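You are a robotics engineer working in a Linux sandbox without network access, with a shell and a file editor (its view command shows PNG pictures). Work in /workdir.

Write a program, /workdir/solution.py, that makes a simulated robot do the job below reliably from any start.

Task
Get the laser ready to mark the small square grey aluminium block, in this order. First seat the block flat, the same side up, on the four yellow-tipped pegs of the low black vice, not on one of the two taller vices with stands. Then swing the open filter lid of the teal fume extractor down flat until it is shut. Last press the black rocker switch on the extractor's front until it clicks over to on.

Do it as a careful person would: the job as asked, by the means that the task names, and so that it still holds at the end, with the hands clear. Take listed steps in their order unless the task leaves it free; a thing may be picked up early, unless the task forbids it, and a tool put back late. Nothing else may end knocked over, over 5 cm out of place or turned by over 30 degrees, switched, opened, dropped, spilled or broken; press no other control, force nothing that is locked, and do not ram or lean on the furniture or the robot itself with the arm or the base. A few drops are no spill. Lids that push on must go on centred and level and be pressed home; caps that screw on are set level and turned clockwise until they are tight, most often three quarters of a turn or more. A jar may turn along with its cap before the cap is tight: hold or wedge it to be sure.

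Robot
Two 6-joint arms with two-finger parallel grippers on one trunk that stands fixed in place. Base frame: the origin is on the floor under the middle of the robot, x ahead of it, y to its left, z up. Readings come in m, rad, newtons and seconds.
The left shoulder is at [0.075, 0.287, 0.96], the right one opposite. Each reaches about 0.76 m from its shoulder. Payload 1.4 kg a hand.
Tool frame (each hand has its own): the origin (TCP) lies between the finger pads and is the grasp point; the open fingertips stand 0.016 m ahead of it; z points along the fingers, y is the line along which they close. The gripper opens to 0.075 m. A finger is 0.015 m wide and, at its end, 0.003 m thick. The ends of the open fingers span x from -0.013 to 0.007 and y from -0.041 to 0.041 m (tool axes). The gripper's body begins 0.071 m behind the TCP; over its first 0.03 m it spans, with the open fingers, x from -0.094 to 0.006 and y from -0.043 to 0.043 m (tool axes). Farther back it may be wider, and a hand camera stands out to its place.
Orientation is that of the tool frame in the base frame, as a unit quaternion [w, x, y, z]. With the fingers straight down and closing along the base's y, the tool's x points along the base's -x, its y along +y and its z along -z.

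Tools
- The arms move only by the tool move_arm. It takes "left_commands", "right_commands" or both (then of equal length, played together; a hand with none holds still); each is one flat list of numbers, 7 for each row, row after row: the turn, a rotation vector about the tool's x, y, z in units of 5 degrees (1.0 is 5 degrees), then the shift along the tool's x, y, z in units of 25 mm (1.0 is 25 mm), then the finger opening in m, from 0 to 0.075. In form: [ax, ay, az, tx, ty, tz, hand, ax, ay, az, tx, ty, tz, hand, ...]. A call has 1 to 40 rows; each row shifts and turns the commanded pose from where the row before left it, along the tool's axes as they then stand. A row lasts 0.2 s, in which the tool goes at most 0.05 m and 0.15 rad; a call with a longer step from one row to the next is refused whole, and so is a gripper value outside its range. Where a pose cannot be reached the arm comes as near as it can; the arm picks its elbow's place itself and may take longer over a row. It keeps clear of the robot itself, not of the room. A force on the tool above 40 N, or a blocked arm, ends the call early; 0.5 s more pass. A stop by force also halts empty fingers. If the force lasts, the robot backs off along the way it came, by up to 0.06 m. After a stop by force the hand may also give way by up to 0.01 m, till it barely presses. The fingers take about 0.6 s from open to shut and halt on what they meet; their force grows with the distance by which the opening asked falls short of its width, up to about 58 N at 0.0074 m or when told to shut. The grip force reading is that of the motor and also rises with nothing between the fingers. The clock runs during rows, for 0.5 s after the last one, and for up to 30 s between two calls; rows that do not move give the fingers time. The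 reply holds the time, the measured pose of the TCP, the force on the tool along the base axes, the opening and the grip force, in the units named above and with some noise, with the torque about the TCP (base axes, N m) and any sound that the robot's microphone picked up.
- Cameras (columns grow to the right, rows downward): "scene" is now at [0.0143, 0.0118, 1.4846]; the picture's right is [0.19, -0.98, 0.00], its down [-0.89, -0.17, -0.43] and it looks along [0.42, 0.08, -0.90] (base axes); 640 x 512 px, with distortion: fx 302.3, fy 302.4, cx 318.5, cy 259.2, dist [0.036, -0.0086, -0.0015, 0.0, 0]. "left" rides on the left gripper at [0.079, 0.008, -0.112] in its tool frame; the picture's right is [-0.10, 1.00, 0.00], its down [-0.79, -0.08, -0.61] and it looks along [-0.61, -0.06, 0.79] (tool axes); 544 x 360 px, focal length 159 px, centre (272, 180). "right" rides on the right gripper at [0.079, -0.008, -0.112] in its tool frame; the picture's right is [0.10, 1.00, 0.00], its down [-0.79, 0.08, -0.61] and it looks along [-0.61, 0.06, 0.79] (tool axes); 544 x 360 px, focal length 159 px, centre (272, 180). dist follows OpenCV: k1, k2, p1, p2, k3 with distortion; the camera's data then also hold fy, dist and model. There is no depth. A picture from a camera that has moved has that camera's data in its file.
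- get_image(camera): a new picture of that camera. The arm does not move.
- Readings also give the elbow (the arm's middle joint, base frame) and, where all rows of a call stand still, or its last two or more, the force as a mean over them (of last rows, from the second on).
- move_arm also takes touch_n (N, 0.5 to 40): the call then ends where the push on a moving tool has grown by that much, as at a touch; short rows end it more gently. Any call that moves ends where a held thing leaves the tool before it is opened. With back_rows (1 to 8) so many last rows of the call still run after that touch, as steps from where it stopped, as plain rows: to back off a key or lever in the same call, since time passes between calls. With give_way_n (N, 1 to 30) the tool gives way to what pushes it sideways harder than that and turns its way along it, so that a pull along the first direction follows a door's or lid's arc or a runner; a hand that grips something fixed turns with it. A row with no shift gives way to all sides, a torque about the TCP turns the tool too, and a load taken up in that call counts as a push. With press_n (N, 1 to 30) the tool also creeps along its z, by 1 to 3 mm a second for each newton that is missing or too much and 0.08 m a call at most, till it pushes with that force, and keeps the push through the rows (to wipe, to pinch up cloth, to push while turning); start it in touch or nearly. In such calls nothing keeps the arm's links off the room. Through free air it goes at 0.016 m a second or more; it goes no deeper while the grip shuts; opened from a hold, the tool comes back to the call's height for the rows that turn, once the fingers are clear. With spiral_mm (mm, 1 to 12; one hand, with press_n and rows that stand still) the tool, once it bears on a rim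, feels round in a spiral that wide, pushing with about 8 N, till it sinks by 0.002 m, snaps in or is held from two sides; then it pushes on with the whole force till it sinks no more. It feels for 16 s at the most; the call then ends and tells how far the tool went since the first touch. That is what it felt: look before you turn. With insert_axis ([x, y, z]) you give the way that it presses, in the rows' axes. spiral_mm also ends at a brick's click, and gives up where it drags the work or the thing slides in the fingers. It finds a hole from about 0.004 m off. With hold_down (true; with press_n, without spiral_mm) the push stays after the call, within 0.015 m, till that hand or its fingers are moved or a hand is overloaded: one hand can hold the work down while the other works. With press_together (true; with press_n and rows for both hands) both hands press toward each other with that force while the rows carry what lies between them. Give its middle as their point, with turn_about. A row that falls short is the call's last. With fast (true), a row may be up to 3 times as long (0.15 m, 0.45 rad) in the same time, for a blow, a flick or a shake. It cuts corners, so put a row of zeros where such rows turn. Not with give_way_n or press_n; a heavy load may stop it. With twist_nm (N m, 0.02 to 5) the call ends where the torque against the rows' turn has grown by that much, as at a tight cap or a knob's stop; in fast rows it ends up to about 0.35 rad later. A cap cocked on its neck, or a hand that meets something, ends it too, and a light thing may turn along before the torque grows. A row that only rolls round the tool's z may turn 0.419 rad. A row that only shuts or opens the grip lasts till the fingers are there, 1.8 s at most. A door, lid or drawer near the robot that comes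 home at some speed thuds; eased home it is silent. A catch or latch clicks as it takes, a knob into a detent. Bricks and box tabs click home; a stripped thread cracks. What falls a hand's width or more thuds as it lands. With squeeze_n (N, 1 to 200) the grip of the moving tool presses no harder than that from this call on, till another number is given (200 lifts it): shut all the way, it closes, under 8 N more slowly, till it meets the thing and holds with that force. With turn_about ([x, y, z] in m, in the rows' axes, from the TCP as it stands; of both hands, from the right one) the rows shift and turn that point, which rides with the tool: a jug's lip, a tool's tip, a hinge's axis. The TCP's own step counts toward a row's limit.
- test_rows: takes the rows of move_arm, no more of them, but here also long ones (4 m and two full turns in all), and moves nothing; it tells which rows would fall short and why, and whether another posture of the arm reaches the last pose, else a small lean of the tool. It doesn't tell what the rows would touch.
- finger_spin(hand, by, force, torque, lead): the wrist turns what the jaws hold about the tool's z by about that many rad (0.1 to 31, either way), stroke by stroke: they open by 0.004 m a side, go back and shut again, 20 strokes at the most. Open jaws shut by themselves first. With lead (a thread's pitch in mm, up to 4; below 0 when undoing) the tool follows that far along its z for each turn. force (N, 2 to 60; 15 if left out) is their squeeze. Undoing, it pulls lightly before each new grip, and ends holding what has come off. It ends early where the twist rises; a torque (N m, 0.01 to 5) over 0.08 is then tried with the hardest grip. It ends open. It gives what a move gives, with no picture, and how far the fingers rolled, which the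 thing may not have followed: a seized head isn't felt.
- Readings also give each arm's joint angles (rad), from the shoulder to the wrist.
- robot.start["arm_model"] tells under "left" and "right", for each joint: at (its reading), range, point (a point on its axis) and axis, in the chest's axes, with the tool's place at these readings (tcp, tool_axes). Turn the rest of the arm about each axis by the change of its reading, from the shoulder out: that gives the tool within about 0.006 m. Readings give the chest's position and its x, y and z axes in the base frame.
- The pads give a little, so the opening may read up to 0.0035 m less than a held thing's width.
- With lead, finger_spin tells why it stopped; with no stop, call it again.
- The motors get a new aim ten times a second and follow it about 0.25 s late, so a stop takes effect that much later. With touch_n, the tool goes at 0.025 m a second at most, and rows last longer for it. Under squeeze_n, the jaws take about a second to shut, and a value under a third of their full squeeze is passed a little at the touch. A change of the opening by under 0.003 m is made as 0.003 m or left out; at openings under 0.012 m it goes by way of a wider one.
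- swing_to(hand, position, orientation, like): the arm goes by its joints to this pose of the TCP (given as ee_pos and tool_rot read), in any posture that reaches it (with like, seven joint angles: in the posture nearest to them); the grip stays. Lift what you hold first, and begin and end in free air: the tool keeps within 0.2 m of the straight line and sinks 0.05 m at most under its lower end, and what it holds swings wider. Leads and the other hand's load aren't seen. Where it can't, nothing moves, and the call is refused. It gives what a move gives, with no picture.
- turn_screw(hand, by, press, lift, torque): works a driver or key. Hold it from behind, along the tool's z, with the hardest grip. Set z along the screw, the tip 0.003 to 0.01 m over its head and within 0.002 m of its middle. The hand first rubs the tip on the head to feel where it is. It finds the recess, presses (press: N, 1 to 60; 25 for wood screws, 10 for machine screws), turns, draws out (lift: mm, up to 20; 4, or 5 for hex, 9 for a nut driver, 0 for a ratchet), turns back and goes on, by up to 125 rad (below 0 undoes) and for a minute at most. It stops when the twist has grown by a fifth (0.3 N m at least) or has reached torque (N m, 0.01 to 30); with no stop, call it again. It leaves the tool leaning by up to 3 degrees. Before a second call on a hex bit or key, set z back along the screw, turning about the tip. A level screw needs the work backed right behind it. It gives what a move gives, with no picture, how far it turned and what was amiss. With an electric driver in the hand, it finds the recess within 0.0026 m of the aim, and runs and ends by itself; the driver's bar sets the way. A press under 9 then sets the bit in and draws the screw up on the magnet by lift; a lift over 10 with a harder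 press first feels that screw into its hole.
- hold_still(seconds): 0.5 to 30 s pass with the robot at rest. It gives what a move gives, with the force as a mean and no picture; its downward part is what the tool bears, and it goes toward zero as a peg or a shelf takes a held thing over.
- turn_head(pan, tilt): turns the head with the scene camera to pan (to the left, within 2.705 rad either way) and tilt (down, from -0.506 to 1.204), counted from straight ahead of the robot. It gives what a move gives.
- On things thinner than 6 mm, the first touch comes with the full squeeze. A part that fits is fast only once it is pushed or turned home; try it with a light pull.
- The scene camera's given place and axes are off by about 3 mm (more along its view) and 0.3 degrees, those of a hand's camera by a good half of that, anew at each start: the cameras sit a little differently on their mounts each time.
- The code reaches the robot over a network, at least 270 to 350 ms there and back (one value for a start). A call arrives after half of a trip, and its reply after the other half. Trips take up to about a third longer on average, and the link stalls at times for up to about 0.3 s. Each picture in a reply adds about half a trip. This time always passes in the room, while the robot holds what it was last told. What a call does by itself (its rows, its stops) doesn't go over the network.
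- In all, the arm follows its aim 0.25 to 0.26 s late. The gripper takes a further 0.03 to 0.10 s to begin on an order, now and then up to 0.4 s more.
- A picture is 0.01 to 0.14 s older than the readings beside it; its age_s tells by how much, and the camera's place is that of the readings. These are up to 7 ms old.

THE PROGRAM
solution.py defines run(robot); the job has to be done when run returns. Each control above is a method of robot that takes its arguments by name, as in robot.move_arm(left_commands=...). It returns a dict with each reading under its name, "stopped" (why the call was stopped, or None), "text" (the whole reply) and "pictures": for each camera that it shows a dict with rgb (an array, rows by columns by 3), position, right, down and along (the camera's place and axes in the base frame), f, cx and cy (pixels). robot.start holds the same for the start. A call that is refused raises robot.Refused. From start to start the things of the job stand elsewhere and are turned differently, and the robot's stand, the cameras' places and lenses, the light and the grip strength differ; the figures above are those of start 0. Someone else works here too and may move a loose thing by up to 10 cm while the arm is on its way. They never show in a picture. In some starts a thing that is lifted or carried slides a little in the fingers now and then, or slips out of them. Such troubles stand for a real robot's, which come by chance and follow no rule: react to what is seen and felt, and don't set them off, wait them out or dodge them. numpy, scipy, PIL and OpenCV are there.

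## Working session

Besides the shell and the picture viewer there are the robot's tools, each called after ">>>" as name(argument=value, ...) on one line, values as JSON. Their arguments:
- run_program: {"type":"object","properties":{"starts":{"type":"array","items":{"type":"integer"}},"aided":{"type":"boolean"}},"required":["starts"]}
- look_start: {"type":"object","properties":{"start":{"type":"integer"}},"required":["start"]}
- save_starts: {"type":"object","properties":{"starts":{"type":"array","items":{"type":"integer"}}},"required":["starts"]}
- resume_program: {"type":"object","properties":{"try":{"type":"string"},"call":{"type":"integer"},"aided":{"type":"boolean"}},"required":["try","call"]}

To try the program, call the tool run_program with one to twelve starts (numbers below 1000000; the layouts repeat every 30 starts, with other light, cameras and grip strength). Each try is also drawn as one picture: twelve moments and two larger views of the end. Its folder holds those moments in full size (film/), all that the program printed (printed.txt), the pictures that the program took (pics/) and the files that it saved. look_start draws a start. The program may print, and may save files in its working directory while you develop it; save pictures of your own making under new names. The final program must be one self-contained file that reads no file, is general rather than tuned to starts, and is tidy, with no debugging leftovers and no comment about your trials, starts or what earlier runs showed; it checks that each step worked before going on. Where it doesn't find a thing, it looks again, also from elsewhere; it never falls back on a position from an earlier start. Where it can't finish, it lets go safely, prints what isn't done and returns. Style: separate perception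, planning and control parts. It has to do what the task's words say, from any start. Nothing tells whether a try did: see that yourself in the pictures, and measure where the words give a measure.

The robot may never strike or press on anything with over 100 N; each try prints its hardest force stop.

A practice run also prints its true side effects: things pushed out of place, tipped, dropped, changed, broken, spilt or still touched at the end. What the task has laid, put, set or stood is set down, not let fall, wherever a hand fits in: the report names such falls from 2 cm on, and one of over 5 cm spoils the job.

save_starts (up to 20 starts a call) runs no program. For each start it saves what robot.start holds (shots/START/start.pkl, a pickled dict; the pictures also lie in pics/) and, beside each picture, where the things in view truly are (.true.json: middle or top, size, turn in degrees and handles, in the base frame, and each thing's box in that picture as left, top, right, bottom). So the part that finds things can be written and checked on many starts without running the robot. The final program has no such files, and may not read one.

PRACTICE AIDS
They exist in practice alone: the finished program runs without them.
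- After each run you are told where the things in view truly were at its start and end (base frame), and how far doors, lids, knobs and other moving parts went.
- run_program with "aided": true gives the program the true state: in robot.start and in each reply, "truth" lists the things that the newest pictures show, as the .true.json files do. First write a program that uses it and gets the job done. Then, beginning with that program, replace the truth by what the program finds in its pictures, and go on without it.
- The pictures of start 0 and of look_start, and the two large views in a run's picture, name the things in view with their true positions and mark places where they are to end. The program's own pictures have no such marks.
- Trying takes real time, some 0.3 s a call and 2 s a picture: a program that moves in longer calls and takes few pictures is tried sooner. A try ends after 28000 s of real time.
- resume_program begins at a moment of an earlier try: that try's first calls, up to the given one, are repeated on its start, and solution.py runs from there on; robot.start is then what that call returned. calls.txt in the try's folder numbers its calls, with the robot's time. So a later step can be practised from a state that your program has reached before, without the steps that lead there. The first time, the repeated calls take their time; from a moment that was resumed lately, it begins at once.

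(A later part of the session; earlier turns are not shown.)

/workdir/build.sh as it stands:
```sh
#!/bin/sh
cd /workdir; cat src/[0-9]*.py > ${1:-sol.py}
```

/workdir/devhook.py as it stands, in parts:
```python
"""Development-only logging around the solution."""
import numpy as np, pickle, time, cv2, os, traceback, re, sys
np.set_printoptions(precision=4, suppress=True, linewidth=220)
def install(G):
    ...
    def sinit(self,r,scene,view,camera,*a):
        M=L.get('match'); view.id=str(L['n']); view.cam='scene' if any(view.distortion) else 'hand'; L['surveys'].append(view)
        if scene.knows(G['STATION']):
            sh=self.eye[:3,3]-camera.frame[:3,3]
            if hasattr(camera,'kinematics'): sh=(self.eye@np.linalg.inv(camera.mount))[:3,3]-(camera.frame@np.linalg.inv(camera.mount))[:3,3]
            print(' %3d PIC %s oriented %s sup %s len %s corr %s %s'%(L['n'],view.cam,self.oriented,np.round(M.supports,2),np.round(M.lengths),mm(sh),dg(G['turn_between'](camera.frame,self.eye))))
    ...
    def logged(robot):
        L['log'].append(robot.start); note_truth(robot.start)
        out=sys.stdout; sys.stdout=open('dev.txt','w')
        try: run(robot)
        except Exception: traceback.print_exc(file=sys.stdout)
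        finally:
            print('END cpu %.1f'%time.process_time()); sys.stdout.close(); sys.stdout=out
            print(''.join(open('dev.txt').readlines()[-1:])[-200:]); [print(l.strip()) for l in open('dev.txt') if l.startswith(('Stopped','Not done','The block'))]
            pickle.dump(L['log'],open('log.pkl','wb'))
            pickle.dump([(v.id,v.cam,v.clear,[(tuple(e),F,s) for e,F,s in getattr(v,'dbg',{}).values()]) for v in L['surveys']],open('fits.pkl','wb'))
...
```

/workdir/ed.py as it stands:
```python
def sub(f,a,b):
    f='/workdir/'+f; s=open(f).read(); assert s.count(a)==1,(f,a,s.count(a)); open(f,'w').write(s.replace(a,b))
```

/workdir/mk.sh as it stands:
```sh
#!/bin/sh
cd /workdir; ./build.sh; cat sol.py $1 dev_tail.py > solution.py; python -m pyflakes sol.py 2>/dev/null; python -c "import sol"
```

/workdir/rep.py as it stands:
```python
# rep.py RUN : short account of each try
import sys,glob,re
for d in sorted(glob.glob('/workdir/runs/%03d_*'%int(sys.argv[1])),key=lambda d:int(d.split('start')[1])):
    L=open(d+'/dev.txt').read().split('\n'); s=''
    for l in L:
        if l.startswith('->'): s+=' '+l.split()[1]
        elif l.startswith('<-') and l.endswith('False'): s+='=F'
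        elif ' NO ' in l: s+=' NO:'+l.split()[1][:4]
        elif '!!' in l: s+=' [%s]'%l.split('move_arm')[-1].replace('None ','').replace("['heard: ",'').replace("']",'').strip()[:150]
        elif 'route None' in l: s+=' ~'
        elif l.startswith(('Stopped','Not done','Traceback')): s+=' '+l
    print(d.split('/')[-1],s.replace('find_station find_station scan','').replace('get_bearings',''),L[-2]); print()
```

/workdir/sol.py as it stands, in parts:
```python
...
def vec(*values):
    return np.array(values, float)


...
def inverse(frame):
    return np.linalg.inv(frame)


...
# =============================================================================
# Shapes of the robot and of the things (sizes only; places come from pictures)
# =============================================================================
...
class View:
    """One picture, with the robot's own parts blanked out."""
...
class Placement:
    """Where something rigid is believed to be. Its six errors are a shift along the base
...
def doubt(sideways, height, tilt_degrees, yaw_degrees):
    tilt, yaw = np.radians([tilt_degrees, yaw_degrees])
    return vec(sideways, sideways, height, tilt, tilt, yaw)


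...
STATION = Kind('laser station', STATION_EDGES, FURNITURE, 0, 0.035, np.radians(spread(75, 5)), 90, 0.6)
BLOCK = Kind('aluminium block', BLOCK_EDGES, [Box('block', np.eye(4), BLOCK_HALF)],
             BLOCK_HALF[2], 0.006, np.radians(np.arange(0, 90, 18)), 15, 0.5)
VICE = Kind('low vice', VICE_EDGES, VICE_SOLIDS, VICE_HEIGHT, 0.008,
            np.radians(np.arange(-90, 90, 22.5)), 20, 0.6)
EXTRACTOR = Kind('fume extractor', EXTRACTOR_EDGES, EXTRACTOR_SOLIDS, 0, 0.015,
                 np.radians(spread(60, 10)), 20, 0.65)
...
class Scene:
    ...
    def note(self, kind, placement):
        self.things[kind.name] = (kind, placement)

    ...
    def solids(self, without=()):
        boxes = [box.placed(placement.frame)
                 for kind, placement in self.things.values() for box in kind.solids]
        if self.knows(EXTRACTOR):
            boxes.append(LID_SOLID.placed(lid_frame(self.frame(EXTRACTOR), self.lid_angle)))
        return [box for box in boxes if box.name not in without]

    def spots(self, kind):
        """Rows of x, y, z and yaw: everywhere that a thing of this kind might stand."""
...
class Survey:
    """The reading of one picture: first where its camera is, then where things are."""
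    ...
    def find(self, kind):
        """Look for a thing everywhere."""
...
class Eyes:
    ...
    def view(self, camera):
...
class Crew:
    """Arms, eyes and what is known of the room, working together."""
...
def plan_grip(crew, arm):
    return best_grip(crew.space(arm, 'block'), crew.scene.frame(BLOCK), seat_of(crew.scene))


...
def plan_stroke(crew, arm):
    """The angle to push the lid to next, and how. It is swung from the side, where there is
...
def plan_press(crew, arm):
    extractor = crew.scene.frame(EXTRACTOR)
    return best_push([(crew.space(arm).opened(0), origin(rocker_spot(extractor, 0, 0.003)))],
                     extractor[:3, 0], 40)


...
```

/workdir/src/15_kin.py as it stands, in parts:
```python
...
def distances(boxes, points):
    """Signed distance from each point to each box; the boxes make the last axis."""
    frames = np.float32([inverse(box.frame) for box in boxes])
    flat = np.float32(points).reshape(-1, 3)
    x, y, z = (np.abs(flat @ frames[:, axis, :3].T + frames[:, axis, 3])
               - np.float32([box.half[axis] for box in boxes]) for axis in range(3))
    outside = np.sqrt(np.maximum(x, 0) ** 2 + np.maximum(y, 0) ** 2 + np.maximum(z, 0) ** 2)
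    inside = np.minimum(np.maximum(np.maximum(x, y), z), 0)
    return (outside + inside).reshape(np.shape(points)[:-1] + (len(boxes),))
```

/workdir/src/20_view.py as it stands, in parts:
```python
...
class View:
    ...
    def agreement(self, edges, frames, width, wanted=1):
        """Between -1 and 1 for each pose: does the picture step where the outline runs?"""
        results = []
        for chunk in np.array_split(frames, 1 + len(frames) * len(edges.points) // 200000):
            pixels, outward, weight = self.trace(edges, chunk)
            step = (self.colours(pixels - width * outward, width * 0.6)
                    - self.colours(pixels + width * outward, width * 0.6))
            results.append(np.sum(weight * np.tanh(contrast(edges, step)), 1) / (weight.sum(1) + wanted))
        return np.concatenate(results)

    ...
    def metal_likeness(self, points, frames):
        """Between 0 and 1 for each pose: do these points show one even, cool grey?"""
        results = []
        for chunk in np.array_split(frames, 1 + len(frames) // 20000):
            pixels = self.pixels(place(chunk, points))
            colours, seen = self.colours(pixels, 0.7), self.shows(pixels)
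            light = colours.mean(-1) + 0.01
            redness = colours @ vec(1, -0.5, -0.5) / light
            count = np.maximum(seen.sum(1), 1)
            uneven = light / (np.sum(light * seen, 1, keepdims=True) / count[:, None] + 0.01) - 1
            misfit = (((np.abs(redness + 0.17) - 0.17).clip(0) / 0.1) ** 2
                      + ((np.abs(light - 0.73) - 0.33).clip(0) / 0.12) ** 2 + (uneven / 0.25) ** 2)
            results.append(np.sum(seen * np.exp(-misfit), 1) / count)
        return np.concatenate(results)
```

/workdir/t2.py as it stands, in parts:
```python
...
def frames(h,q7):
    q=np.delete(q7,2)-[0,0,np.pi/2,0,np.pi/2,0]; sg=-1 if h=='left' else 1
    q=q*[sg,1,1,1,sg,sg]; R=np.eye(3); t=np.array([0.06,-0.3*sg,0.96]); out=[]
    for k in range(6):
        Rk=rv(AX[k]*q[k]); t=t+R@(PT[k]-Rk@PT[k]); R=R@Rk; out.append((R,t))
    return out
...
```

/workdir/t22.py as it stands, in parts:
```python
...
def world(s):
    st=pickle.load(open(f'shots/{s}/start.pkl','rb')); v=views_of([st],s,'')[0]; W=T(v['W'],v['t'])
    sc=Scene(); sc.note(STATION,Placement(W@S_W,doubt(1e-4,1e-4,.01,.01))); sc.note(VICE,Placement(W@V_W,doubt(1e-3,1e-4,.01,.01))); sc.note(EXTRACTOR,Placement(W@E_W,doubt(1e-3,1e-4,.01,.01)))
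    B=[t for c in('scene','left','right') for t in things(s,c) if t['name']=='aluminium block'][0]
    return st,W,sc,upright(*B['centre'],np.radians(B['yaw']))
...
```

>>> run_program(starts=[9,10,11,12,13,15,16,17,18,19,20,21], aided=true)

```text
start 9: the program did not end by itself; ended at 117 s after 86 calls; force stops 0; side effects: none; picture: runs/020_start9/film.png
truly, at the start (base frame, m): aluminium block middle [0.519, 0.314, 0.76], turned 78.0 degrees; flat peg vice pegs top [0.47, 0.174, 0.824], turned -90.0 degrees; extractor filter lid middle [0.62, -0.301, 0.854], turned to 80.0 degrees (shut 0.0, open 88.0); extractor switch middle [0.576, -0.213, 0.804], turned to -12.0 degrees (shut -12.0, open 12.0); white plastic block middle [0.431, 0.418, 0.757], turned -90.0 degrees; lens locker door middle [0.506, 0.467, 0.827], turned to 0.0 degrees (shut 0.0, open 100.0); mouse menu button middle [0.483, -0.204, 0.775], slid to -0.0 (shut 0.0, open 0.001); mouse click button middle [0.486, -0.227, 0.775], slid to -0.0 (shut 0.0, open 0.001); laptop tray middle [0.582, 0.462, 0.985], turned to -0.0 degrees (shut 0.0, open 40.0); tray side clamp middle [0.541, 0.259, 0.976], slid to 0.0 (shut 0.0, open 0.064); wooden stick middle [0.489, -0.132, 0.753], turned -90.0 degrees; long hex key middle [0.504, -0.147, 0.752], turned -90.0 degrees; wireless mouse middle [0.503, -0.214, 0.767], turned -83.0 degrees; short hex key middle [0.517, -0.152, 0.752], turned -90.0 degrees; key strap middle [0.544, -0.347, 1.098]; aluminium lens locker middle [0.573, 0.454, 0.831], turned -90.0 degrees
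truly, at the end (base frame, m): aluminium block middle [0.471, 0.172, 0.848], turned 90.0 degrees; flat peg vice pegs top [0.47, 0.174, 0.824], turned -90.0 degrees; extractor filter lid middle [0.62, -0.301, 0.854], turned to 80.0 degrees (shut 0.0, open 88.0); extractor switch middle [0.576, -0.213, 0.804], turned to -12.0 degrees (shut -12.0, open 12.0); flat peg vice jaw middle [0.47, 0.154, 0.811], slid to 0.0 (shut -0.018, open 0.002); flat peg vice middle [0.47, 0.172, 0.811], turned -90.0 degrees; flat peg vice screw middle [0.47, 0.127, 0.802], turned to -0.0 degrees (shut 0.0, open 360.0); stop screw middle [0.438, 0.222, 0.779], turned -90.0 degrees; tray side clamp middle [0.541, 0.259, 0.976], slid to 0.0 (shut 0.0, open 0.064); white backing tile middle [0.542, 0.106, 0.78], turned -90.0 degrees; lens cap middle [0.522, 0.079, 1.09], turned -90.0 degrees; key strap middle [0.544, -0.347, 1.098]; round metal plug middle [0.609, 0.28, 0.758], turned -86.0 degrees; laser key middle [0.522, -0.4, 1.113], turned to -0.0 degrees (shut 0.0, open 90.0); stop screw middle [0.463, -0.063, 0.779], turned -90.0 degrees; motor lead middle [0.606, 0.328, 0.756]
truly, parts that move: extractor filter lid turns from 0 (shut) to 88 (open) degrees: 80 at the start, 80 to 80 on the way, 80 at the end; extractor switch turns from -12 (shut) to 12 (open) degrees: -12 at the start, -12 to -12 on the way, -12 at the end; lens locker door turns from 0 (shut) to 100 (open) degrees: 0 at the start, 0 to 0 on the way, 0 at the end; mouse menu button slides from 0 (shut) to 1 (open) mm: -0 at the start, -0 to -0 on the way, -0 at the end; mouse click button slides from 0 (shut) to 1 (open) mm: -0 at the start, -0 to -0 on the way, -0 at the end; laptop tray turns from 0 (shut) to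 40 (open) degrees: -0 at the start, -0 to -0 on the way, -0 at the end; tray side clamp slides from 0 (shut) to 64 (open) mm: 0 at the start, 0 to 0 on the way, 0 at the end; laser key turns from 0 (shut) to 90 (open) degrees: -0 at the start, -0 to -0 on the way, -0 at the end

start 10: the simulator could not run this start; take another

start 11: the program ran to its end; ended at 348 s after 148 calls; force stops 0; side effects: none; picture: runs/020_start11/film.png
truly, at the start (base frame, m): aluminium block middle [0.357, 0.385, 0.76], turned -77.0 degrees; flat peg vice pegs top [0.42, 0.224, 0.824], turned -90.0 degrees; extractor filter lid middle [0.57, -0.251, 0.854], turned to 80.0 degrees (shut 0.0, open 88.0); extractor switch middle [0.526, -0.163, 0.804], turned to -12.0 degrees (shut -12.0, open 12.0); key strap middle [0.494, -0.297, 1.098]; lens cap middle [0.472, 0.129, 1.09], turned -90.0 degrees; mouse click button middle [0.436, -0.177, 0.775], slid to -0.0 (shut 0.0, open 0.001); mouse menu button middle [0.433, -0.154, 0.775], slid to -0.0 (shut 0.0, open 0.001); flat peg vice screw middle [0.42, 0.177, 0.802], turned to 0.0 degrees (shut 0.0, open 360.0); flat peg vice jaw middle [0.42, 0.204, 0.811], slid to -0.0 (shut -0.018, open 0.002); wireless mouse middle [0.453, -0.164, 0.767], turned -83.0 degrees; flat peg vice middle [0.42, 0.222, 0.811], turned -90.0 degrees; long hex key middle [0.454, -0.097, 0.752], turned -90.0 degrees; wooden stick middle [0.439, -0.082, 0.753], turned -90.0 degrees; spare key middle [0.531, -0.312, 1.174], turned -91.0 degrees; short hex key middle [0.467, -0.102, 0.752], turned -90.0 degrees
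truly, at the end (base frame, m): aluminium block middle [0.42, 0.223, 0.848], turned -90.0 degrees; flat peg vice pegs top [0.42, 0.224, 0.824], turned -90.0 degrees; extractor filter lid middle [0.573, -0.217, 0.831], turned to -0.0 degrees (shut 0.0, open 88.0); extractor switch middle [0.526, -0.163, 0.806], turned to 11.9 degrees (shut -12.0, open 12.0); tray side clamp middle [0.491, 0.309, 0.976], slid to 0.0 (shut 0.0, open 0.064); key strap middle [0.494, -0.297, 1.098]; laser key middle [0.472, -0.35, 1.113], turned to -0.0 degrees (shut 0.0, open 90.0); laptop tray middle [0.532, 0.512, 0.985], turned to -0.0 degrees (shut 0.0, open 40.0); emergency stop middle [0.469, -0.405, 1.116], slid to 0.0 (shut 0.0, open 0.007); lens locker door middle [0.456, 0.517, 0.827], turned to 0.0 degrees (shut 0.0, open 100.0); mouse click button middle [0.436, -0.177, 0.775], slid to -0.0 (shut 0.0, open 0.001); mouse wheel middle [0.429, -0.167, 0.772], turned to -0.0 degrees (shut 0.0, open 360.0); mouse menu button middle [0.433, -0.154, 0.775], slid to -0.0 (shut 0.0, open 0.001); white plastic block middle [0.381, 0.468, 0.757], turned -90.0 degrees; stop screw middle [0.388, 0.272, 0.779], turned -90.0 degrees; wireless mouse middle [0.453, -0.164, 0.767], turned -83.0 degrees
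truly, parts that move: extractor filter lid turns from 0 (shut) to 88 (open) degrees: 80 at the start, -0 to 80 on the way, -0 at the end; extractor switch turns from -12 (shut) to 12 (open) degrees: -12 at the start, -12 to 11.9 on the way, 11.9 at the end; mouse click button slides from 0 (shut) to 1 (open) mm: -0 at the start, -0 to -0 on the way, -0 at the end; mouse menu button slides from 0 (shut) to 1 (open) mm: -0 at the start, -0 to -0 on the way, -0 at the end; flat peg vice screw turns from 0 (shut) to 360 (open) degrees: 0 at the start, 0 to 0 on the way, -0 at the end; flat peg vice jaw slides from -18 (shut) to 2 (open) mm: -0 at the start, -0 to -0 on the way, 0 at the end; emergency stop slides from 0 (shut) to 7 (open) mm: 0 at the start, 0 to 0 on the way, 0 at the end; tray side clamp slides from 0 (shut) to 64 (open) mm: 0 at the start, 0 to 0 on the way, 0 at the end
END cpu 187.2

The block is seated, the lid is shut and the extractor is on.

start 12: the program ran to its end; ended at 286 s after 145 calls; force stops 0; side effects: none; picture: runs/020_start12/film.png
truly, at the start (base frame, m): aluminium block middle [0.497, 0.422, 0.76], turned 98.0 degrees; flat peg vice pegs top [0.47, 0.274, 0.824], turned -90.0 degrees; extractor filter lid middle [0.62, -0.201, 0.854], turned to 80.0 degrees (shut 0.0, open 88.0); extractor switch middle [0.576, -0.113, 0.804], turned to -12.0 degrees (shut -12.0, open 12.0); mouse click button middle [0.486, -0.127, 0.775], slid to -0.0 (shut 0.0, open 0.001); key strap middle [0.544, -0.247, 1.098]; white plastic block middle [0.431, 0.518, 0.757], turned -90.0 degrees; mouse menu button middle [0.483, -0.104, 0.775], slid to -0.0 (shut 0.0, open 0.001); laser key middle [0.522, -0.3,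 1.113], turned to -0.0 degrees (shut 0.0, open 90.0); tray side clamp middle [0.541, 0.359, 0.976], slid to 0.0 (shut 0.0, open 0.064); wireless mouse middle [0.503, -0.114, 0.767], turned -83.0 degrees; lens locker door middle [0.506, 0.567, 0.827], turned to 0.0 degrees (shut 0.0, open 100.0); emergency stop middle [0.519, -0.355, 1.116], slid to 0.0 (shut 0.0, open 0.007); flat peg vice middle [0.47, 0.272, 0.811], turned -90.0 degrees; wooden stick middle [0.489, -0.032, 0.753], turned -90.0 degrees; long hex key middle [0.504, -0.047, 0.752], turned -90.0 degrees
truly, at the end (base frame, m): aluminium block middle [0.471, 0.272, 0.848], turned 90.0 degrees; flat peg vice pegs top [0.47, 0.274, 0.824], turned -90.0 degrees; extractor filter lid middle [0.623, -0.167, 0.831], turned to -0.0 degrees (shut 0.0, open 88.0); extractor switch middle [0.576, -0.113, 0.806], turned to 12.0 degrees (shut -12.0, open 12.0); laser key middle [0.522, -0.3, 1.113], turned to -0.0 degrees (shut 0.0, open 90.0); key strap middle [0.544, -0.247, 1.098]; emergency stop middle [0.519, -0.355, 1.116], slid to 0.0 (shut 0.0, open 0.007); tray side clamp middle [0.541, 0.359, 0.976], slid to 0.0 (shut 0.0, open 0.064); stop screw middle [0.438, 0.322, 0.779], turned -90.0 degrees; white plastic block middle [0.431, 0.518, 0.757], turned -90.0 degrees; laser source button middle [0.535, -0.414, 1.117], slid to -0.0 (shut 0.0, open 0.003); lens locker door middle [0.506, 0.567, 0.827], turned to 0.0 degrees (shut 0.0, open 100.0); mouse click button middle [0.486, -0.127, 0.775], slid to -0.0 (shut 0.0, open 0.001); mouse wheel middle [0.479, -0.117, 0.772], turned to -0.0 degrees (shut 0.0, open 360.0); flat peg vice middle [0.47, 0.272, 0.811], turned -90.0 degrees; mouse menu button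 middle [0.483, -0.104, 0.775], slid to -0.0 (shut 0.0, open 0.001)
truly, parts that move: extractor filter lid turns from 0 (shut) to 88 (open) degrees: 80 at the start, -0 to 80 on the way, -0 at the end; extractor switch turns from -12 (shut) to 12 (open) degrees: -12 at the start, -12 to 12 on the way, 12 at the end; mouse click button slides from 0 (shut) to 1 (open) mm: -0 at the start, -0 to -0 on the way, -0 at the end; mouse menu button slides from 0 (shut) to 1 (open) mm: -0 at the start, -0 to -0 on the way, -0 at the end; laser key turns from 0 (shut) to 90 (open) degrees: -0 at the start, -0 to -0 on the way, -0 at the end; tray side clamp slides from 0 (shut) to 64 (open) mm: 0 at the start, 0 to 0 on the way, 0 at the end; lens locker door turns from 0 (shut) to 100 (open) degrees: 0 at the start, 0 to 0 on the way, 0 at the end; emergency stop slides from 0 (shut) to 7 (open) mm: 0 at the start, 0 to 0 on the way, 0 at the end
END cpu 210.3

The block is seated, the lid is shut and the extractor is on.

start 13: the simulator could not run this start; take another

start 15: the program ran to its end; ended at 325 s after 142 calls; force stops 0; side effects: none; picture: runs/020_start15/film.png
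truly, at the start (base frame, m): aluminium block middle [0.36, 0.324, 0.76], turned 23.0 degrees; flat peg vice pegs top [0.42, 0.174, 0.824], turned -90.0 degrees; extractor filter lid middle [0.57, -0.301, 0.854], turned to 80.0 degrees (shut 0.0, open 88.0); extractor switch middle [0.526, -0.213, 0.804], turned to -12.0 degrees (shut -12.0, open 12.0); key strap middle [0.494, -0.347, 1.098]; mouse click button middle [0.436, -0.227, 0.775], slid to -0.0 (shut 0.0, open 0.001); mouse menu button middle [0.433, -0.204, 0.775], slid to -0.0 (shut 0.0, open 0.001); flat peg vice screw middle [0.42, 0.127, 0.802], turned to 0.0 degrees (shut 0.0, open 360.0); wireless mouse middle [0.453, -0.214, 0.767], turned -83.0 degrees; flat peg vice jaw middle [0.42, 0.154, 0.811], slid to -0.0 (shut -0.018, open 0.002); wooden stick middle [0.439, -0.132, 0.753], turned -90.0 degrees; long hex key middle [0.454, -0.147, 0.752], turned -90.0 degrees; flat peg vice middle [0.42, 0.172, 0.811], turned -90.0 degrees; short hex key middle [0.467, -0.152, 0.752], turned -90.0 degrees; emergency stop middle [0.469, -0.455, 1.116], slid to 0.0 (shut 0.0, open 0.007); extractor hose middle [0.62, -0.206, 0.902], turned to 0.0 degrees (shut -25.0, open 22.0)
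truly, at the end (base frame, m): aluminium block middle [0.418, 0.172, 0.848], turned 1.0 degrees; flat peg vice pegs top [0.42, 0.174, 0.824], turned -90.0 degrees; extractor filter lid middle [0.573, -0.267, 0.831], turned to -0.0 degrees (shut 0.0, open 88.0); extractor switch middle [0.526, -0.213, 0.806], turned to 12.0 degrees (shut -12.0, open 12.0); key strap middle [0.494, -0.347, 1.098]; laser key middle [0.472, -0.4, 1.113], turned to -0.0 degrees (shut 0.0, open 90.0); tray side clamp middle [0.491, 0.259, 0.976], slid to 0.0 (shut 0.0, open 0.064); laptop tray middle [0.532, 0.462, 0.985], turned to -0.0 degrees (shut 0.0, open 40.0); lens locker door middle [0.456, 0.467, 0.827], turned to 0.0 degrees (shut 0.0, open 100.0); emergency stop middle [0.469, -0.455, 1.116], slid to 0.0 (shut 0.0, open 0.007); mouse click button middle [0.436, -0.227, 0.775], slid to -0.0 (shut 0.0, open 0.001); white plastic block middle [0.381, 0.418, 0.757], turned -90.0 degrees; mouse wheel middle [0.429, -0.217, 0.772], turned to -0.0 degrees (shut 0.0, open 360.0); mouse menu button middle [0.433, -0.204, 0.775], slid to -0.0 (shut 0.0, open 0.001); wireless mouse middle [0.453, -0.214, 0.767], turned -83.0 degrees; spare key middle [0.531, -0.362, 1.174], turned -91.0 degrees
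truly, parts that move: extractor filter lid turns from 0 (shut) to 88 (open) degrees: 80 at the start, -0 to 80 on the way, -0 at the end; extractor switch turns from -12 (shut) to 12 (open) degrees: -12 at the start, -12 to 12 on the way, 12 at the end; mouse click button slides from 0 (shut) to 1 (open) mm: -0 at the start, -0 to -0 on the way, -0 at the end; mouse menu button slides from 0 (shut) to 1 (open) mm: -0 at the start, -0 to -0 on the way, -0 at the end; flat peg vice screw turns from 0 (shut) to 360 (open) degrees: 0 at the start, 0 to 0 on the way, -0 at the end; flat peg vice jaw slides from -18 (shut) to 2 (open) mm: -0 at the start, -0 to -0 on the way, 0 at the end; emergency stop slides from 0 (shut) to 7 (open) mm: 0 at the start, 0 to 0 on the way, 0 at the end; extractor hose turns from -25 (shut) to 22 (open) degrees: 0 at the start, 0 to 0 on the way, 0 at the end
END cpu 184.1

The block is seated, the lid is shut and the extractor is on.

start 16: the simulator could not run this start; take another

start 17: the simulator could not run this start; take another

start 18: the simulator could not run this start; take another

start 19: the program did not end by itself; ended at 239 s after 109 calls; force stops 0; side effects: extractor lid is still touched; picture: runs/020_start19/film.png
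truly, at the start (base frame, m): aluminium block middle [0.458, 0.349, 0.76], turned -164.0 degrees; flat peg vice pegs top [0.42, 0.224, 0.824], turned -90.0 degrees; extractor filter lid middle [0.57, -0.251, 0.854], turned to 80.0 degrees (shut 0.0, open 88.0); extractor switch middle [0.526, -0.163, 0.804], turned to -12.0 degrees (shut -12.0, open 12.0); mouse menu button middle [0.433, -0.154, 0.775], slid to -0.0 (shut 0.0, open 0.001); tray side clamp middle [0.491, 0.309, 0.976], slid to 0.0 (shut 0.0, open 0.064); mouse click button middle [0.436, -0.177, 0.775], slid to -0.0 (shut 0.0, open 0.001); lens locker door middle [0.456, 0.517, 0.827], turned to 0.0 degrees (shut 0.0, open 100.0); white plastic block middle [0.381, 0.468, 0.757], turned -90.0 degrees; laptop tray middle [0.532, 0.512, 0.985], turned to -0.0 degrees (shut 0.0, open 40.0); key strap middle [0.494, -0.297, 1.098]; wireless mouse middle [0.453, -0.164, 0.767], turned -83.0 degrees; wooden stick middle [0.439, -0.082, 0.753], turned -90.0 degrees; long hex key middle [0.454, -0.097, 0.752], turned -90.0 degrees; short hex key middle [0.467, -0.102, 0.752], turned -90.0 degrees; laser key middle [0.472, -0.35, 1.113], turned to -0.0 degrees (shut 0.0, open 90.0)
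truly, at the end (base frame, m): aluminium block middle [0.42, 0.224, 0.848], turned -179.0 degrees; flat peg vice pegs top [0.42, 0.224, 0.824], turned -90.0 degrees; extractor filter lid middle [0.57, -0.245, 0.854], turned to 69.8 degrees (shut 0.0, open 88.0); extractor switch middle [0.526, -0.163, 0.804], turned to -12.0 degrees (shut -12.0, open 12.0); grey used filter middle [0.583, -0.212, 0.791], turned -95.0 degrees; extractor hose middle [0.62, -0.156, 0.902], turned to -0.0 degrees (shut -25.0, open 22.0); mouse click button middle [0.436, -0.177, 0.775], slid to -0.0 (shut 0.0, open 0.001); wireless mouse middle [0.453, -0.164, 0.767], turned -83.0 degrees; mouse wheel middle [0.429, -0.167, 0.772], turned to -0.0 degrees (shut 0.0, open 360.0); mouse menu button middle [0.433, -0.154, 0.775], slid to -0.0 (shut 0.0, open 0.001); fume extractor middle [0.626, -0.172, 0.792], turned -95.0 degrees; tray side clamp middle [0.491, 0.309, 0.976], slid to 0.0 (shut 0.0, open 0.064); short hex key middle [0.467, -0.102, 0.752], turned -90.0 degrees; long hex key middle [0.454, -0.097, 0.752], turned -90.0 degrees; wooden stick middle [0.439, -0.082, 0.753], turned -90.0 degrees; key strap middle [0.494, -0.297, 1.098]
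truly, parts that move: extractor filter lid turns from 0 (shut) to 88 (open) degrees: 80 at the start, 69.8 to 80 on the way, 69.8 at the end; extractor switch turns from -12 (shut) to 12 (open) degrees: -12 at the start, -12 to -12 on the way, -12 at the end; mouse menu button slides from 0 (shut) to 1 (open) mm: -0 at the start, -0 to -0 on the way, -0 at the end; tray side clamp slides from 0 (shut) to 64 (open) mm: 0 at the start, 0 to 0 on the way, 0 at the end; mouse click button slides from 0 (shut) to 1 (open) mm: -0 at the start, -0 to -0 on the way, -0 at the end; lens locker door turns from 0 (shut) to 100 (open) degrees: 0 at the start, 0 to 0 on the way, 0 at the end; laptop tray turns from 0 (shut) to 40 (open) degrees: -0 at the start, -0 to -0 on the way, -0 at the end; laser key turns from 0 (shut) to 90 (open) degrees: -0 at the start, -0 to -0 on the way, -0 at the end

start 20: the program ran to its end; ended at 359 s after 145 calls; force stops 0; side effects: none; picture: runs/020_start20/film.png
truly, at the start (base frame, m): aluminium block middle [0.425, 0.334, 0.76], turned -120.0 degrees; flat peg vice pegs top [0.47, 0.224, 0.824], turned -90.0 degrees; extractor filter lid middle [0.62, -0.251, 0.854], turned to 80.0 degrees (shut 0.0, open 88.0); extractor switch middle [0.576, -0.163, 0.804], turned to -12.0 degrees (shut -12.0, open 12.0); mouse menu button middle [0.483, -0.154, 0.775], slid to -0.0 (shut 0.0, open 0.001); mouse click button middle [0.486, -0.177, 0.775], slid to -0.0 (shut 0.0, open 0.001); flat peg vice screw middle [0.47, 0.177, 0.802], turned to 0.0 degrees (shut 0.0, open 360.0); flat peg vice jaw middle [0.47, 0.204, 0.811], slid to -0.0 (shut -0.018, open 0.002); wireless mouse middle [0.503, -0.164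, 0.767], turned -83.0 degrees; wooden stick middle [0.489, -0.082, 0.753], turned -90.0 degrees; long hex key middle [0.504, -0.097, 0.752], turned -90.0 degrees; key strap middle [0.544, -0.297, 1.098]; flat peg vice middle [0.47, 0.222, 0.811], turned -90.0 degrees; short hex key middle [0.517, -0.102, 0.752], turned -90.0 degrees; laser key middle [0.522, -0.35, 1.113], turned to -0.0 degrees (shut 0.0, open 90.0); white backing tile middle [0.542, 0.156, 0.78], turned -90.0 degrees
truly, at the end (base frame, m): aluminium block middle [0.467, 0.222, 0.848], turned -90.0 degrees; flat peg vice pegs top [0.47, 0.224, 0.824], turned -90.0 degrees; extractor filter lid middle [0.623, -0.217, 0.831], turned to -0.0 degrees (shut 0.0, open 88.0); extractor switch middle [0.576, -0.163, 0.806], turned to 12.0 degrees (shut -12.0, open 12.0); key strap middle [0.544, -0.297, 1.098]; laser key middle [0.522, -0.35, 1.113], turned to -0.0 degrees (shut 0.0, open 90.0); tray side clamp middle [0.541, 0.309, 0.976], slid to 0.0 (shut 0.0, open 0.064); emergency stop middle [0.519, -0.405, 1.116], slid to 0.0 (shut 0.0, open 0.007); white plastic block middle [0.431, 0.468, 0.757], turned -90.0 degrees; mouse click button middle [0.486, -0.177, 0.775], slid to -0.0 (shut 0.0, open 0.001); lens locker door middle [0.506, 0.517, 0.827], turned to 0.0 degrees (shut 0.0, open 100.0); mouse wheel middle [0.479, -0.167, 0.772], turned to -0.0 degrees (shut 0.0, open 360.0); mouse menu button middle [0.483, -0.154, 0.775], slid to -0.0 (shut 0.0, open 0.001); laptop tray middle [0.582, 0.512, 0.985], turned to -0.0 degrees (shut 0.0, open 40.0); wireless mouse middle [0.503, -0.164, 0.767], turned -83.0 degrees; stop screw middle [0.438, 0.272, 0.779], turned -90.0 degrees
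truly, parts that move: extractor filter lid turns from 0 (shut) to 88 (open) degrees: 80 at the start, -0 to 80 on the way, -0 at the end; extractor switch turns from -12 (shut) to 12 (open) degrees: -12 at the start, -12 to 12 on the way, 12 at the end; mouse menu button slides from 0 (shut) to 1 (open) mm: -0 at the start, -0 to -0 on the way, -0 at the end; mouse click button slides from 0 (shut) to 1 (open) mm: -0 at the start, -0 to -0 on the way, -0 at the end; flat peg vice screw turns from 0 (shut) to 360 (open) degrees: 0 at the start, 0 to 0 on the way, -0 at the end; flat peg vice jaw slides from -18 (shut) to 2 (open) mm: -0 at the start, -0 to -0 on the way, 0 at the end; laser key turns from 0 (shut) to 90 (open) degrees: -0 at the start, -0 to -0 on the way, -0 at the end; tray side clamp slides from 0 (shut) to 64 (open) mm: 0 at the start, 0 to 0 on the way, 0 at the end
END cpu 184.3

The block is seated, the lid is shut and the extractor is on.

start 21: the program ran to its end; ended at 352 s after 156 calls; force stops 0; side effects: none; picture: runs/020_start21/film.png
truly, at the start (base frame, m): aluminium block middle [0.371, 0.393, 0.76], turned 133.0 degrees; flat peg vice pegs top [0.42, 0.224, 0.824], turned -90.0 degrees; extractor filter lid middle [0.57, -0.251, 0.854], turned to 80.0 degrees (shut 0.0, open 88.0); extractor switch middle [0.526, -0.163, 0.804], turned to -12.0 degrees (shut -12.0, open 12.0); mouse menu button middle [0.433, -0.154, 0.775], slid to -0.0 (shut 0.0, open 0.001); mouse click button middle [0.436, -0.177, 0.775], slid to -0.0 (shut 0.0, open 0.001); flat peg vice screw middle [0.42, 0.177, 0.802], turned to 0.0 degrees (shut 0.0, open 360.0); key strap middle [0.494, -0.297, 1.098]; flat peg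 vice jaw middle [0.42, 0.204, 0.811], slid to -0.0 (shut -0.018, open 0.002); wireless mouse middle [0.453, -0.164, 0.767], turned -83.0 degrees; wooden stick middle [0.439, -0.082, 0.753], turned -90.0 degrees; long hex key middle [0.454, -0.097, 0.752], turned -90.0 degrees; flat peg vice middle [0.42, 0.222, 0.811], turned -90.0 degrees; laser key middle [0.472, -0.35, 1.113], turned to -0.0 degrees (shut 0.0, open 90.0); short hex key middle [0.467, -0.102, 0.752], turned -90.0 degrees; white backing tile middle [0.492, 0.156, 0.78], turned -90.0 degrees
truly, at the end (base frame, m): aluminium block middle [0.417, 0.222, 0.848], turned 180.0 degrees; flat peg vice pegs top [0.42, 0.224, 0.824], turned -90.0 degrees; extractor filter lid middle [0.573, -0.217, 0.831], turned to -0.0 degrees (shut 0.0, open 88.0); extractor switch middle [0.526, -0.163, 0.806], turned to 11.9 degrees (shut -12.0, open 12.0); key strap middle [0.494, -0.297, 1.098]; laser key middle [0.472, -0.35, 1.113], turned to -0.0 degrees (shut 0.0, open 90.0); tray side clamp middle [0.491, 0.309, 0.976], slid to 0.0 (shut 0.0, open 0.064); laptop tray middle [0.532, 0.512, 0.985], turned to -0.0 degrees (shut 0.0, open 40.0); lens locker door middle [0.456, 0.517, 0.827], turned to 0.0 degrees (shut 0.0, open 100.0); emergency stop middle [0.469, -0.405, 1.116], slid to 0.0 (shut 0.0, open 0.007); mouse click button middle [0.436, -0.177, 0.775], slid to -0.0 (shut 0.0, open 0.001); mouse wheel middle [0.429, -0.167, 0.772], turned to -0.0 degrees (shut 0.0, open 360.0); mouse menu button middle [0.433, -0.154, 0.775], slid to -0.0 (shut 0.0, open 0.001); white plastic block middle [0.381, 0.468, 0.757], turned -90.0 degrees; wireless mouse middle [0.453, -0.164, 0.767], turned -83.0 degrees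; spare key middle [0.531, -0.312, 1.174], turned -91.0 degrees
truly, parts that move: extractor filter lid turns from 0 (shut) to 88 (open) degrees: 80 at the start, -0 to 80 on the way, -0 at the end; extractor switch turns from -12 (shut) to 12 (open) degrees: -12 at the start, -12 to 11.9 on the way, 11.9 at the end; mouse menu button slides from 0 (shut) to 1 (open) mm: -0 at the start, -0 to -0 on the way, -0 at the end; mouse click button slides from 0 (shut) to 1 (open) mm: -0 at the start, -0 to -0 on the way, -0 at the end; flat peg vice screw turns from 0 (shut) to 360 (open) degrees: 0 at the start, 0 to 0 on the way, -0 at the end; flat peg vice jaw slides from -18 (shut) to 2 (open) mm: -0 at the start, -0 to -0 on the way, 0 at the end; laser key turns from 0 (shut) to 90 (open) degrees: -0 at the start, -0 to -0 on the way, -0 at the end; tray side clamp slides from 0 (shut) to 64 (open) mm: 0 at the start, 0 to 0 on the way, 0 at the end
END cpu 201.3

The block is seated, the lid is shut and the extractor is on.
```

```bash
cd /workdir; free -m; ls runs | grep ^020; for s in 9 19; do echo "== $s"; ls runs/020_start$s; tail -3 runs/020_start$s/printed.txt; tail -3 runs/020_start$s/calls.txt | cut -c1-200; tail -4 runs/020_start$s/dev.txt | cut -c1-200; done; grep "cpu" runs/020_start11/dev.txt | tr '\n' ';'; dmesg 2>/dev/null | tail -5; cat /sys/fs/cgroup/memory.events 2>/dev/null; cat /sys/fs/cgroup/memory.peak /sys/fs/cgroup/memory.max 2>/dev/null; ps aux --sort=-rss | head -5 | cut -c1-200; df -h /workdir | tail -1
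```

```text
               total        used        free      shared  buff/cache   available
Mem:            3984         253        3825          13          60        3731
Swap:              0           0           0
020_start10
020_start11
020_start12
020_start13
020_start15
020_start16
020_start17
020_start18
020_start19
020_start20
020_start21
020_start9
== 9
calls.txt
dev.txt
film
film.png
pics
printed.txt
solution.py
84 112.9 s get_image
85 115.1 s move_arm
86 117.3 s move_arm
== 19
calls.txt
dev.txt
film
film.png
pics
printed.txt
solution.py
107 235.3 s move_arm
108 237.4 s move_arm
109 239.2 s move_arm
     push cost 3.9 yaw 9 pitch 76 roll -18
     route 2 room [53.7 36. ]
  89 r rows 12 tool [ 413.  -193.2  948.3] lag [-1.8  1.5 -4.1] [0.2 1.3 0.1] F [0.0, -1.3, 0.7] w 75.1/0N
  90 PIC hand oriented True sup [0.87 0.88] len [170.  58.] corr [-5.5 -4.9 -0.2] [ 0.7  0.3 -2.5]
-> find_station cpu 0.6;-> find_station cpu 3.8;-> scan cpu 5.1;-> seat_block cpu 6.1;-> find_block cpu 6.1;-> scan cpu 6.1;-> pick_up cpu 8.2;-> close_in cpu 9.0;-> put_down cpu 57.4;-> lower_block cpu 128.3;-> find_block cpu 129.3;-> shut_lid cpu 131.1;-> swing_lid cpu 139.7;-> swing_lid cpu 141.9;-> switch_on cpu 182.2;-> press_rocker cpu 186.5;-> check_block cpu 186.5;-> let_go cpu 187.2;END cpu 187.2;USER       PID %CPU %MEM    VSZ   RSS TTY      STAT START   TIME COMMAND
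root         1  0.6  0.3  66252 13860 ?        S<Ll 19:28   1:12 /process_api --firecracker-init --addr 0.0.0.0:2024 --max-ws-buffer-size 32768 --block-local-connections --log-vsock-port 5002 --contro
agent    20677  100  0.1   7112  4220 ?        R    22:47   0:00 ps aux --sort=-rss
agent    20679  0.0  0.0   7696  3356 ?        S    22:47   0:00 cut -c1-200
/dev/vda        252G  3.0G   79G   4% /
```

```bash
cd /workdir && cat t22.py | head -40; cat > t40.py <<'E'
import resource,time,sys
def rss(t): print(t,resource.getrusage(resource.RUSAGE_SELF).ru_maxrss//1024,'MB',round(time.process_time(),1),'s')
import sol; rss('import')
from sol import *
import t22
w=t22.world(9); rss('world'); print(type(w), w if not isinstance(w,tuple) else [type(x) for x in w])
E
python t40.py; python - <<'E'
import pickle,os
print(os.path.getsize('/workdir/runs/019_start4/log.pkl')/1e6,'MB log')
E
```

```text
from dv import *
def things(s,c): return json.load(open(f'shots/{s}/pics/000_{c}.true.json'))['things']
np.set_printoptions(linewidth=220,precision=1,suppress=True)
def world(s):
    st=pickle.load(open(f'shots/{s}/start.pkl','rb')); v=views_of([st],s,'')[0]; W=T(v['W'],v['t'])
    sc=Scene(); sc.note(STATION,Placement(W@S_W,doubt(1e-4,1e-4,.01,.01))); sc.note(VICE,Placement(W@V_W,doubt(1e-3,1e-4,.01,.01))); sc.note(EXTRACTOR,Placement(W@E_W,doubt(1e-3,1e-4,.01,.01)))
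    B=[t for c in('scene','left','right') for t in things(s,c) if t['name']=='aluminium block'][0]
    return st,W,sc,upright(*B['centre'],np.radians(B['yaw']))
FAR={'a':(np.array([[0,0,3.]]),np.array([0.01]))}
if __name__=='__main__':
  for s in [0,1,2,4,9,14,28,27]:
    st,W,sc,B=world(s); k=Kinematics('left',st)
    pitches=np.radians(np.arange(0,66,5)); sides=np.arange(4)[:,None]
    def cramp(frame,op): return sum(Space(k,sc.solids(),FAR,op).cramp(backed_off(grip_pose(frame,sides,pitches),w)) for w in(0,.025,.05))
    seat=sc.frame(VICE)@pose((0,0,.01))
    print('start',s,'block W',(inverse(W)@B)[:2,3]*1000,'yaw %.0f'%np.degrees(yaw_of(inverse(W)@B)))
    print('  seat ',cramp(seat,.056).min(0).clip(0,999),cramp(seat,.056).argmin(0))
    c=np.min([cramp(B,o)+12*np.exp(-(o/2-.02)/.004) for o in(.048,.052,.058,.064)],0)
    for i in range(4):
        if np.isfinite(c[i]).any(): print('  side %4.0f'%np.degrees(wrapped(yaw_of(inverse(W)@B)+i*np.pi/2)),c[i].clip(0,999))
import 79 MB 0.9 s
world 84 MB 0.9 s
<class 'tuple'> [<class 'dict'>, <class 'numpy.ndarray'>, <class 'sol.Scene'>, <class 'numpy.ndarray'>]
17.71949 MB log
```

```bash
cd /workdir && cat > t40.py <<'E'
import resource,time,sys,tracemalloc,pickle
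import sol
from sol import *
import t22
def m(name,f):
    tracemalloc.start(); t=time.process_time(); r=f(); print('%-12s peak %4.0f MB  %.2f s  rss %d'%(name,tracemalloc.get_traced_memory()[1]/1e6,time.process_time()-t,resource.getrusage(resource.RUSAGE_SELF).ru_maxrss//1024)); tracemalloc.stop(); return r
st,W,sc,B=t22.world(9)
class R: start=st
c=Crew(R); c.scene=c.eyes.scene=sc; sc.note(BLOCK,Placement(B,doubt(.001,.001,1,1))); a,b=c.arms
print(len(sc.solids()),'boxes')
m('grip',lambda:plan_grip(c,a).cost)
m('spots',lambda:sc.spots(BLOCK))
m('stroke',lambda:plan_stroke(c,b))
m('press',lambda:plan_press(c,b))
v=m('view',lambda:View(st['pictures']['scene']))
s=m('survey',lambda:Survey(sc,v,Placement(v.frame,doubt(.003,.004,.3,.3))))
for k in (BLOCK,VICE,EXTRACTOR,STATION): print(m(k.name[:10],lambda:s.find(k)))
E
python t40.py; env | grep -i thread
```

```text
39 boxes
grip         peak   76 MB  2.38 s  rss 160
spots        peak  124 MB  0.28 s  rss 207
stroke       peak   29 MB  3.66 s  rss 207
press        peak   30 MB  1.10 s  rss 207
view         peak    8 MB  0.01 s  rss 207
survey       peak   33 MB  0.37 s  rss 207
aluminium    peak  124 MB  1.56 s  rss 237
True
low vice     peak   65 MB  0.98 s  rss 237
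True
fume extra   peak   37 MB  0.92 s  rss 237
False
laser stat   peak   48 MB  3.36 s  rss 237
True
```

```bash
cd /workdir && python - <<'E'
from ed import sub
sub('src/15_kin.py','''    frames = np.float32([inverse(box.frame) for box in boxes])
    flat = np.float32(points).reshape(-1, 3)
    x, y, z = (np.abs(flat @ frames[:, axis, :3].T + frames[:, axis, 3])
               - np.float32([box.half[axis] for box in boxes]) for axis in range(3))
    outside = np.sqrt(np.maximum(x, 0) ** 2 + np.maximum(y, 0) ** 2 + np.maximum(z, 0) ** 2)
    inside = np.minimum(np.maximum(np.maximum(x, y), z), 0)
    return (outside + inside).reshape(np.shape(points)[:-1] + (len(boxes),))
''','''    frames = np.float32(inverse(vec(*(box.frame for box in boxes))))
    halves = np.float32([box.half for box in boxes])
    flat = np.float32(points).reshape(-1, 3)
    result = np.empty((len(flat), len(boxes)), np.float32)
    for first in range(0, len(flat), 600):
        chunk = slice(first, first + 600)
        x, y, z = (np.abs(flat[chunk] @ frames[:, axis, :3].T + frames[:, axis, 3]) - halves[:, axis]
                   for axis in range(3))
        outside = np.sqrt(np.maximum(x, 0) ** 2 + np.maximum(y, 0) ** 2 + np.maximum(z, 0) ** 2)
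        result[chunk] = outside + np.minimum(np.maximum(np.maximum(x, y), z), 0)
    return result.reshape(np.shape(points)[:-1] + (len(boxes),))
''')
sub('src/20_view.py','len(edges.points) // 200000','len(edges.points) // 40000')
sub('src/20_view.py','1 + len(frames) // 20000','1 + len(frames) // 5000')
sub('devhook.py',"view.cam='scene' if any(view.distortion) else 'hand'; L['surveys'].append(view)","view.cam='scene' if any(view.distortion) else 'hand'; view.dbg=getattr(view,'dbg',{}); L['surveys'].append(type('V',(),dict(id=view.id,cam=view.cam,clear=view.clear,dbg=view.dbg)))")
sub('devhook.py',"print('END cpu %.1f'%time.process_time())","print('END cpu %.1f rss %d'%(time.process_time(),resource.getrusage(resource.RUSAGE_SELF).ru_maxrss//1024))")
sub('devhook.py',"traceback, re, sys","traceback, re, sys, resource")
sub('devhook.py',"sys.stdout=open('dev.txt','w')","sys.stdout=open('dev.txt','w',buffering=1)")
E
./mk.sh; python t40.py; python rep.py 20 2>&1 | head -30;  grep -h "crept" -A3 runs/020_start{20,21,15}/dev.txt | grep -A3 "85[0-9]\.[0-9]\] miss" | cut -c1-170 | head -50
```

```text
39 boxes
grip         peak   19 MB  1.30 s  rss 104
spots        peak   26 MB  0.12 s  rss 122
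stroke       peak    8 MB  1.93 s  rss 122
press        peak    7 MB  0.59 s  rss 122
view         peak    8 MB  0.00 s  rss 122
survey       peak   22 MB  0.23 s  rss 122
aluminium    peak   27 MB  0.92 s  rss 137
True
low vice     peak   14 MB  0.72 s  rss 146
True
fume extra   peak   16 MB  1.04 s  rss 146
False
laser stat   peak   25 MB  2.10 s  rss 159
True
Traceback (most recent call last):
  File "/workdir/rep.py", line 12, in <module>
    print(d.split('/')[-1],s.replace('find_station find_station scan','').replace('get_bearings',''),L[-2]); print()
                                                                                                     ~^^^^
IndexError: list index out of range
  57 l crept 4 calls to [449.2 221.5 858.1] miss [ 0.5 -0.8  1.5] [-0.  -0.3  0.2] F [0.6, -0.6, 2.4]
  58 PIC hand oriented True sup [0.8  0.78] len [171.  31.] corr [-0.5 -0.4  0.1] [ 0.1  0.  -0. ]
       ok  low vice q 1.36 sup 0.72 len 62 at [466.  222.6 838. ] yaw 0.2 tilt 0.0 | off [-1.2 -0.9] yaw 0.2 
       held q 1.00 sup 0.95 len 34 slid [0.1 0.7 0.1] [ 0.1 -0.1  0.1] sd [ 1.1  1.6 15.3] at [466.1 222.1 848.5] tilt 0.3 | off [ 0.8  0.6 -0.5]
--
  69 l crept 4 calls to [415.8 218.9 858.7] miss [0.3 0.4 0.9] [ 0.2 -0.3  0.2] F [-5.0, 1.9, 1.6]
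  70 PIC hand oriented True sup [0.69 0.77] len [135.  30.] corr [-0.5 -1.2 -0.1] [ 0.  -0.3 -0. ]
       ok  low vice q 1.36 sup 0.72 len 66 at [426.  219.2 837.9] yaw 0.1 tilt 0.0 | off [-0.3 -0.7] yaw 0.1 
       held q 1.00 sup 0.93 len 27 slid [-0.1  0.1 -0.2] [ 0.1 -0.   0. ] sd [ 1.3  1.8 74.6] at [425.9 218.3 847.9] tilt 0.3 | off [ 1.6  0.5 -3.1]
--
  56 l crept 4 calls to [415.2 173.2 859.6] miss [ 0.4 -0.3  1.1] [ 0.  -0.3 -0.2] F [-1.1, -0.9, 3.2]
  57 PIC hand oriented True sup [0.76 0.73] len [153.  26.] corr [-0.4 -1.3  0.1] [ 0.  -0.1 -0.1]
       ok  low vice q 1.46 sup 0.78 len 57 at [421.8 175.1 837.9] yaw 0.1 tilt 0.0 | off [1.8 1.1] yaw 0.1 
       held q 1.00 sup 0.88 len 37 slid [ 0.   0.7 -0.1] [-0.  -0.2  0.2] sd [ 0.8  1.3 16.5] at [421.9 173.8 848.1] tilt 0.5 | off [ 3.9  1.8 -0.9]
```

```bash
cd /workdir && ./build.sh solution.py && python -c "import solution"
```

```text
(no output)
```

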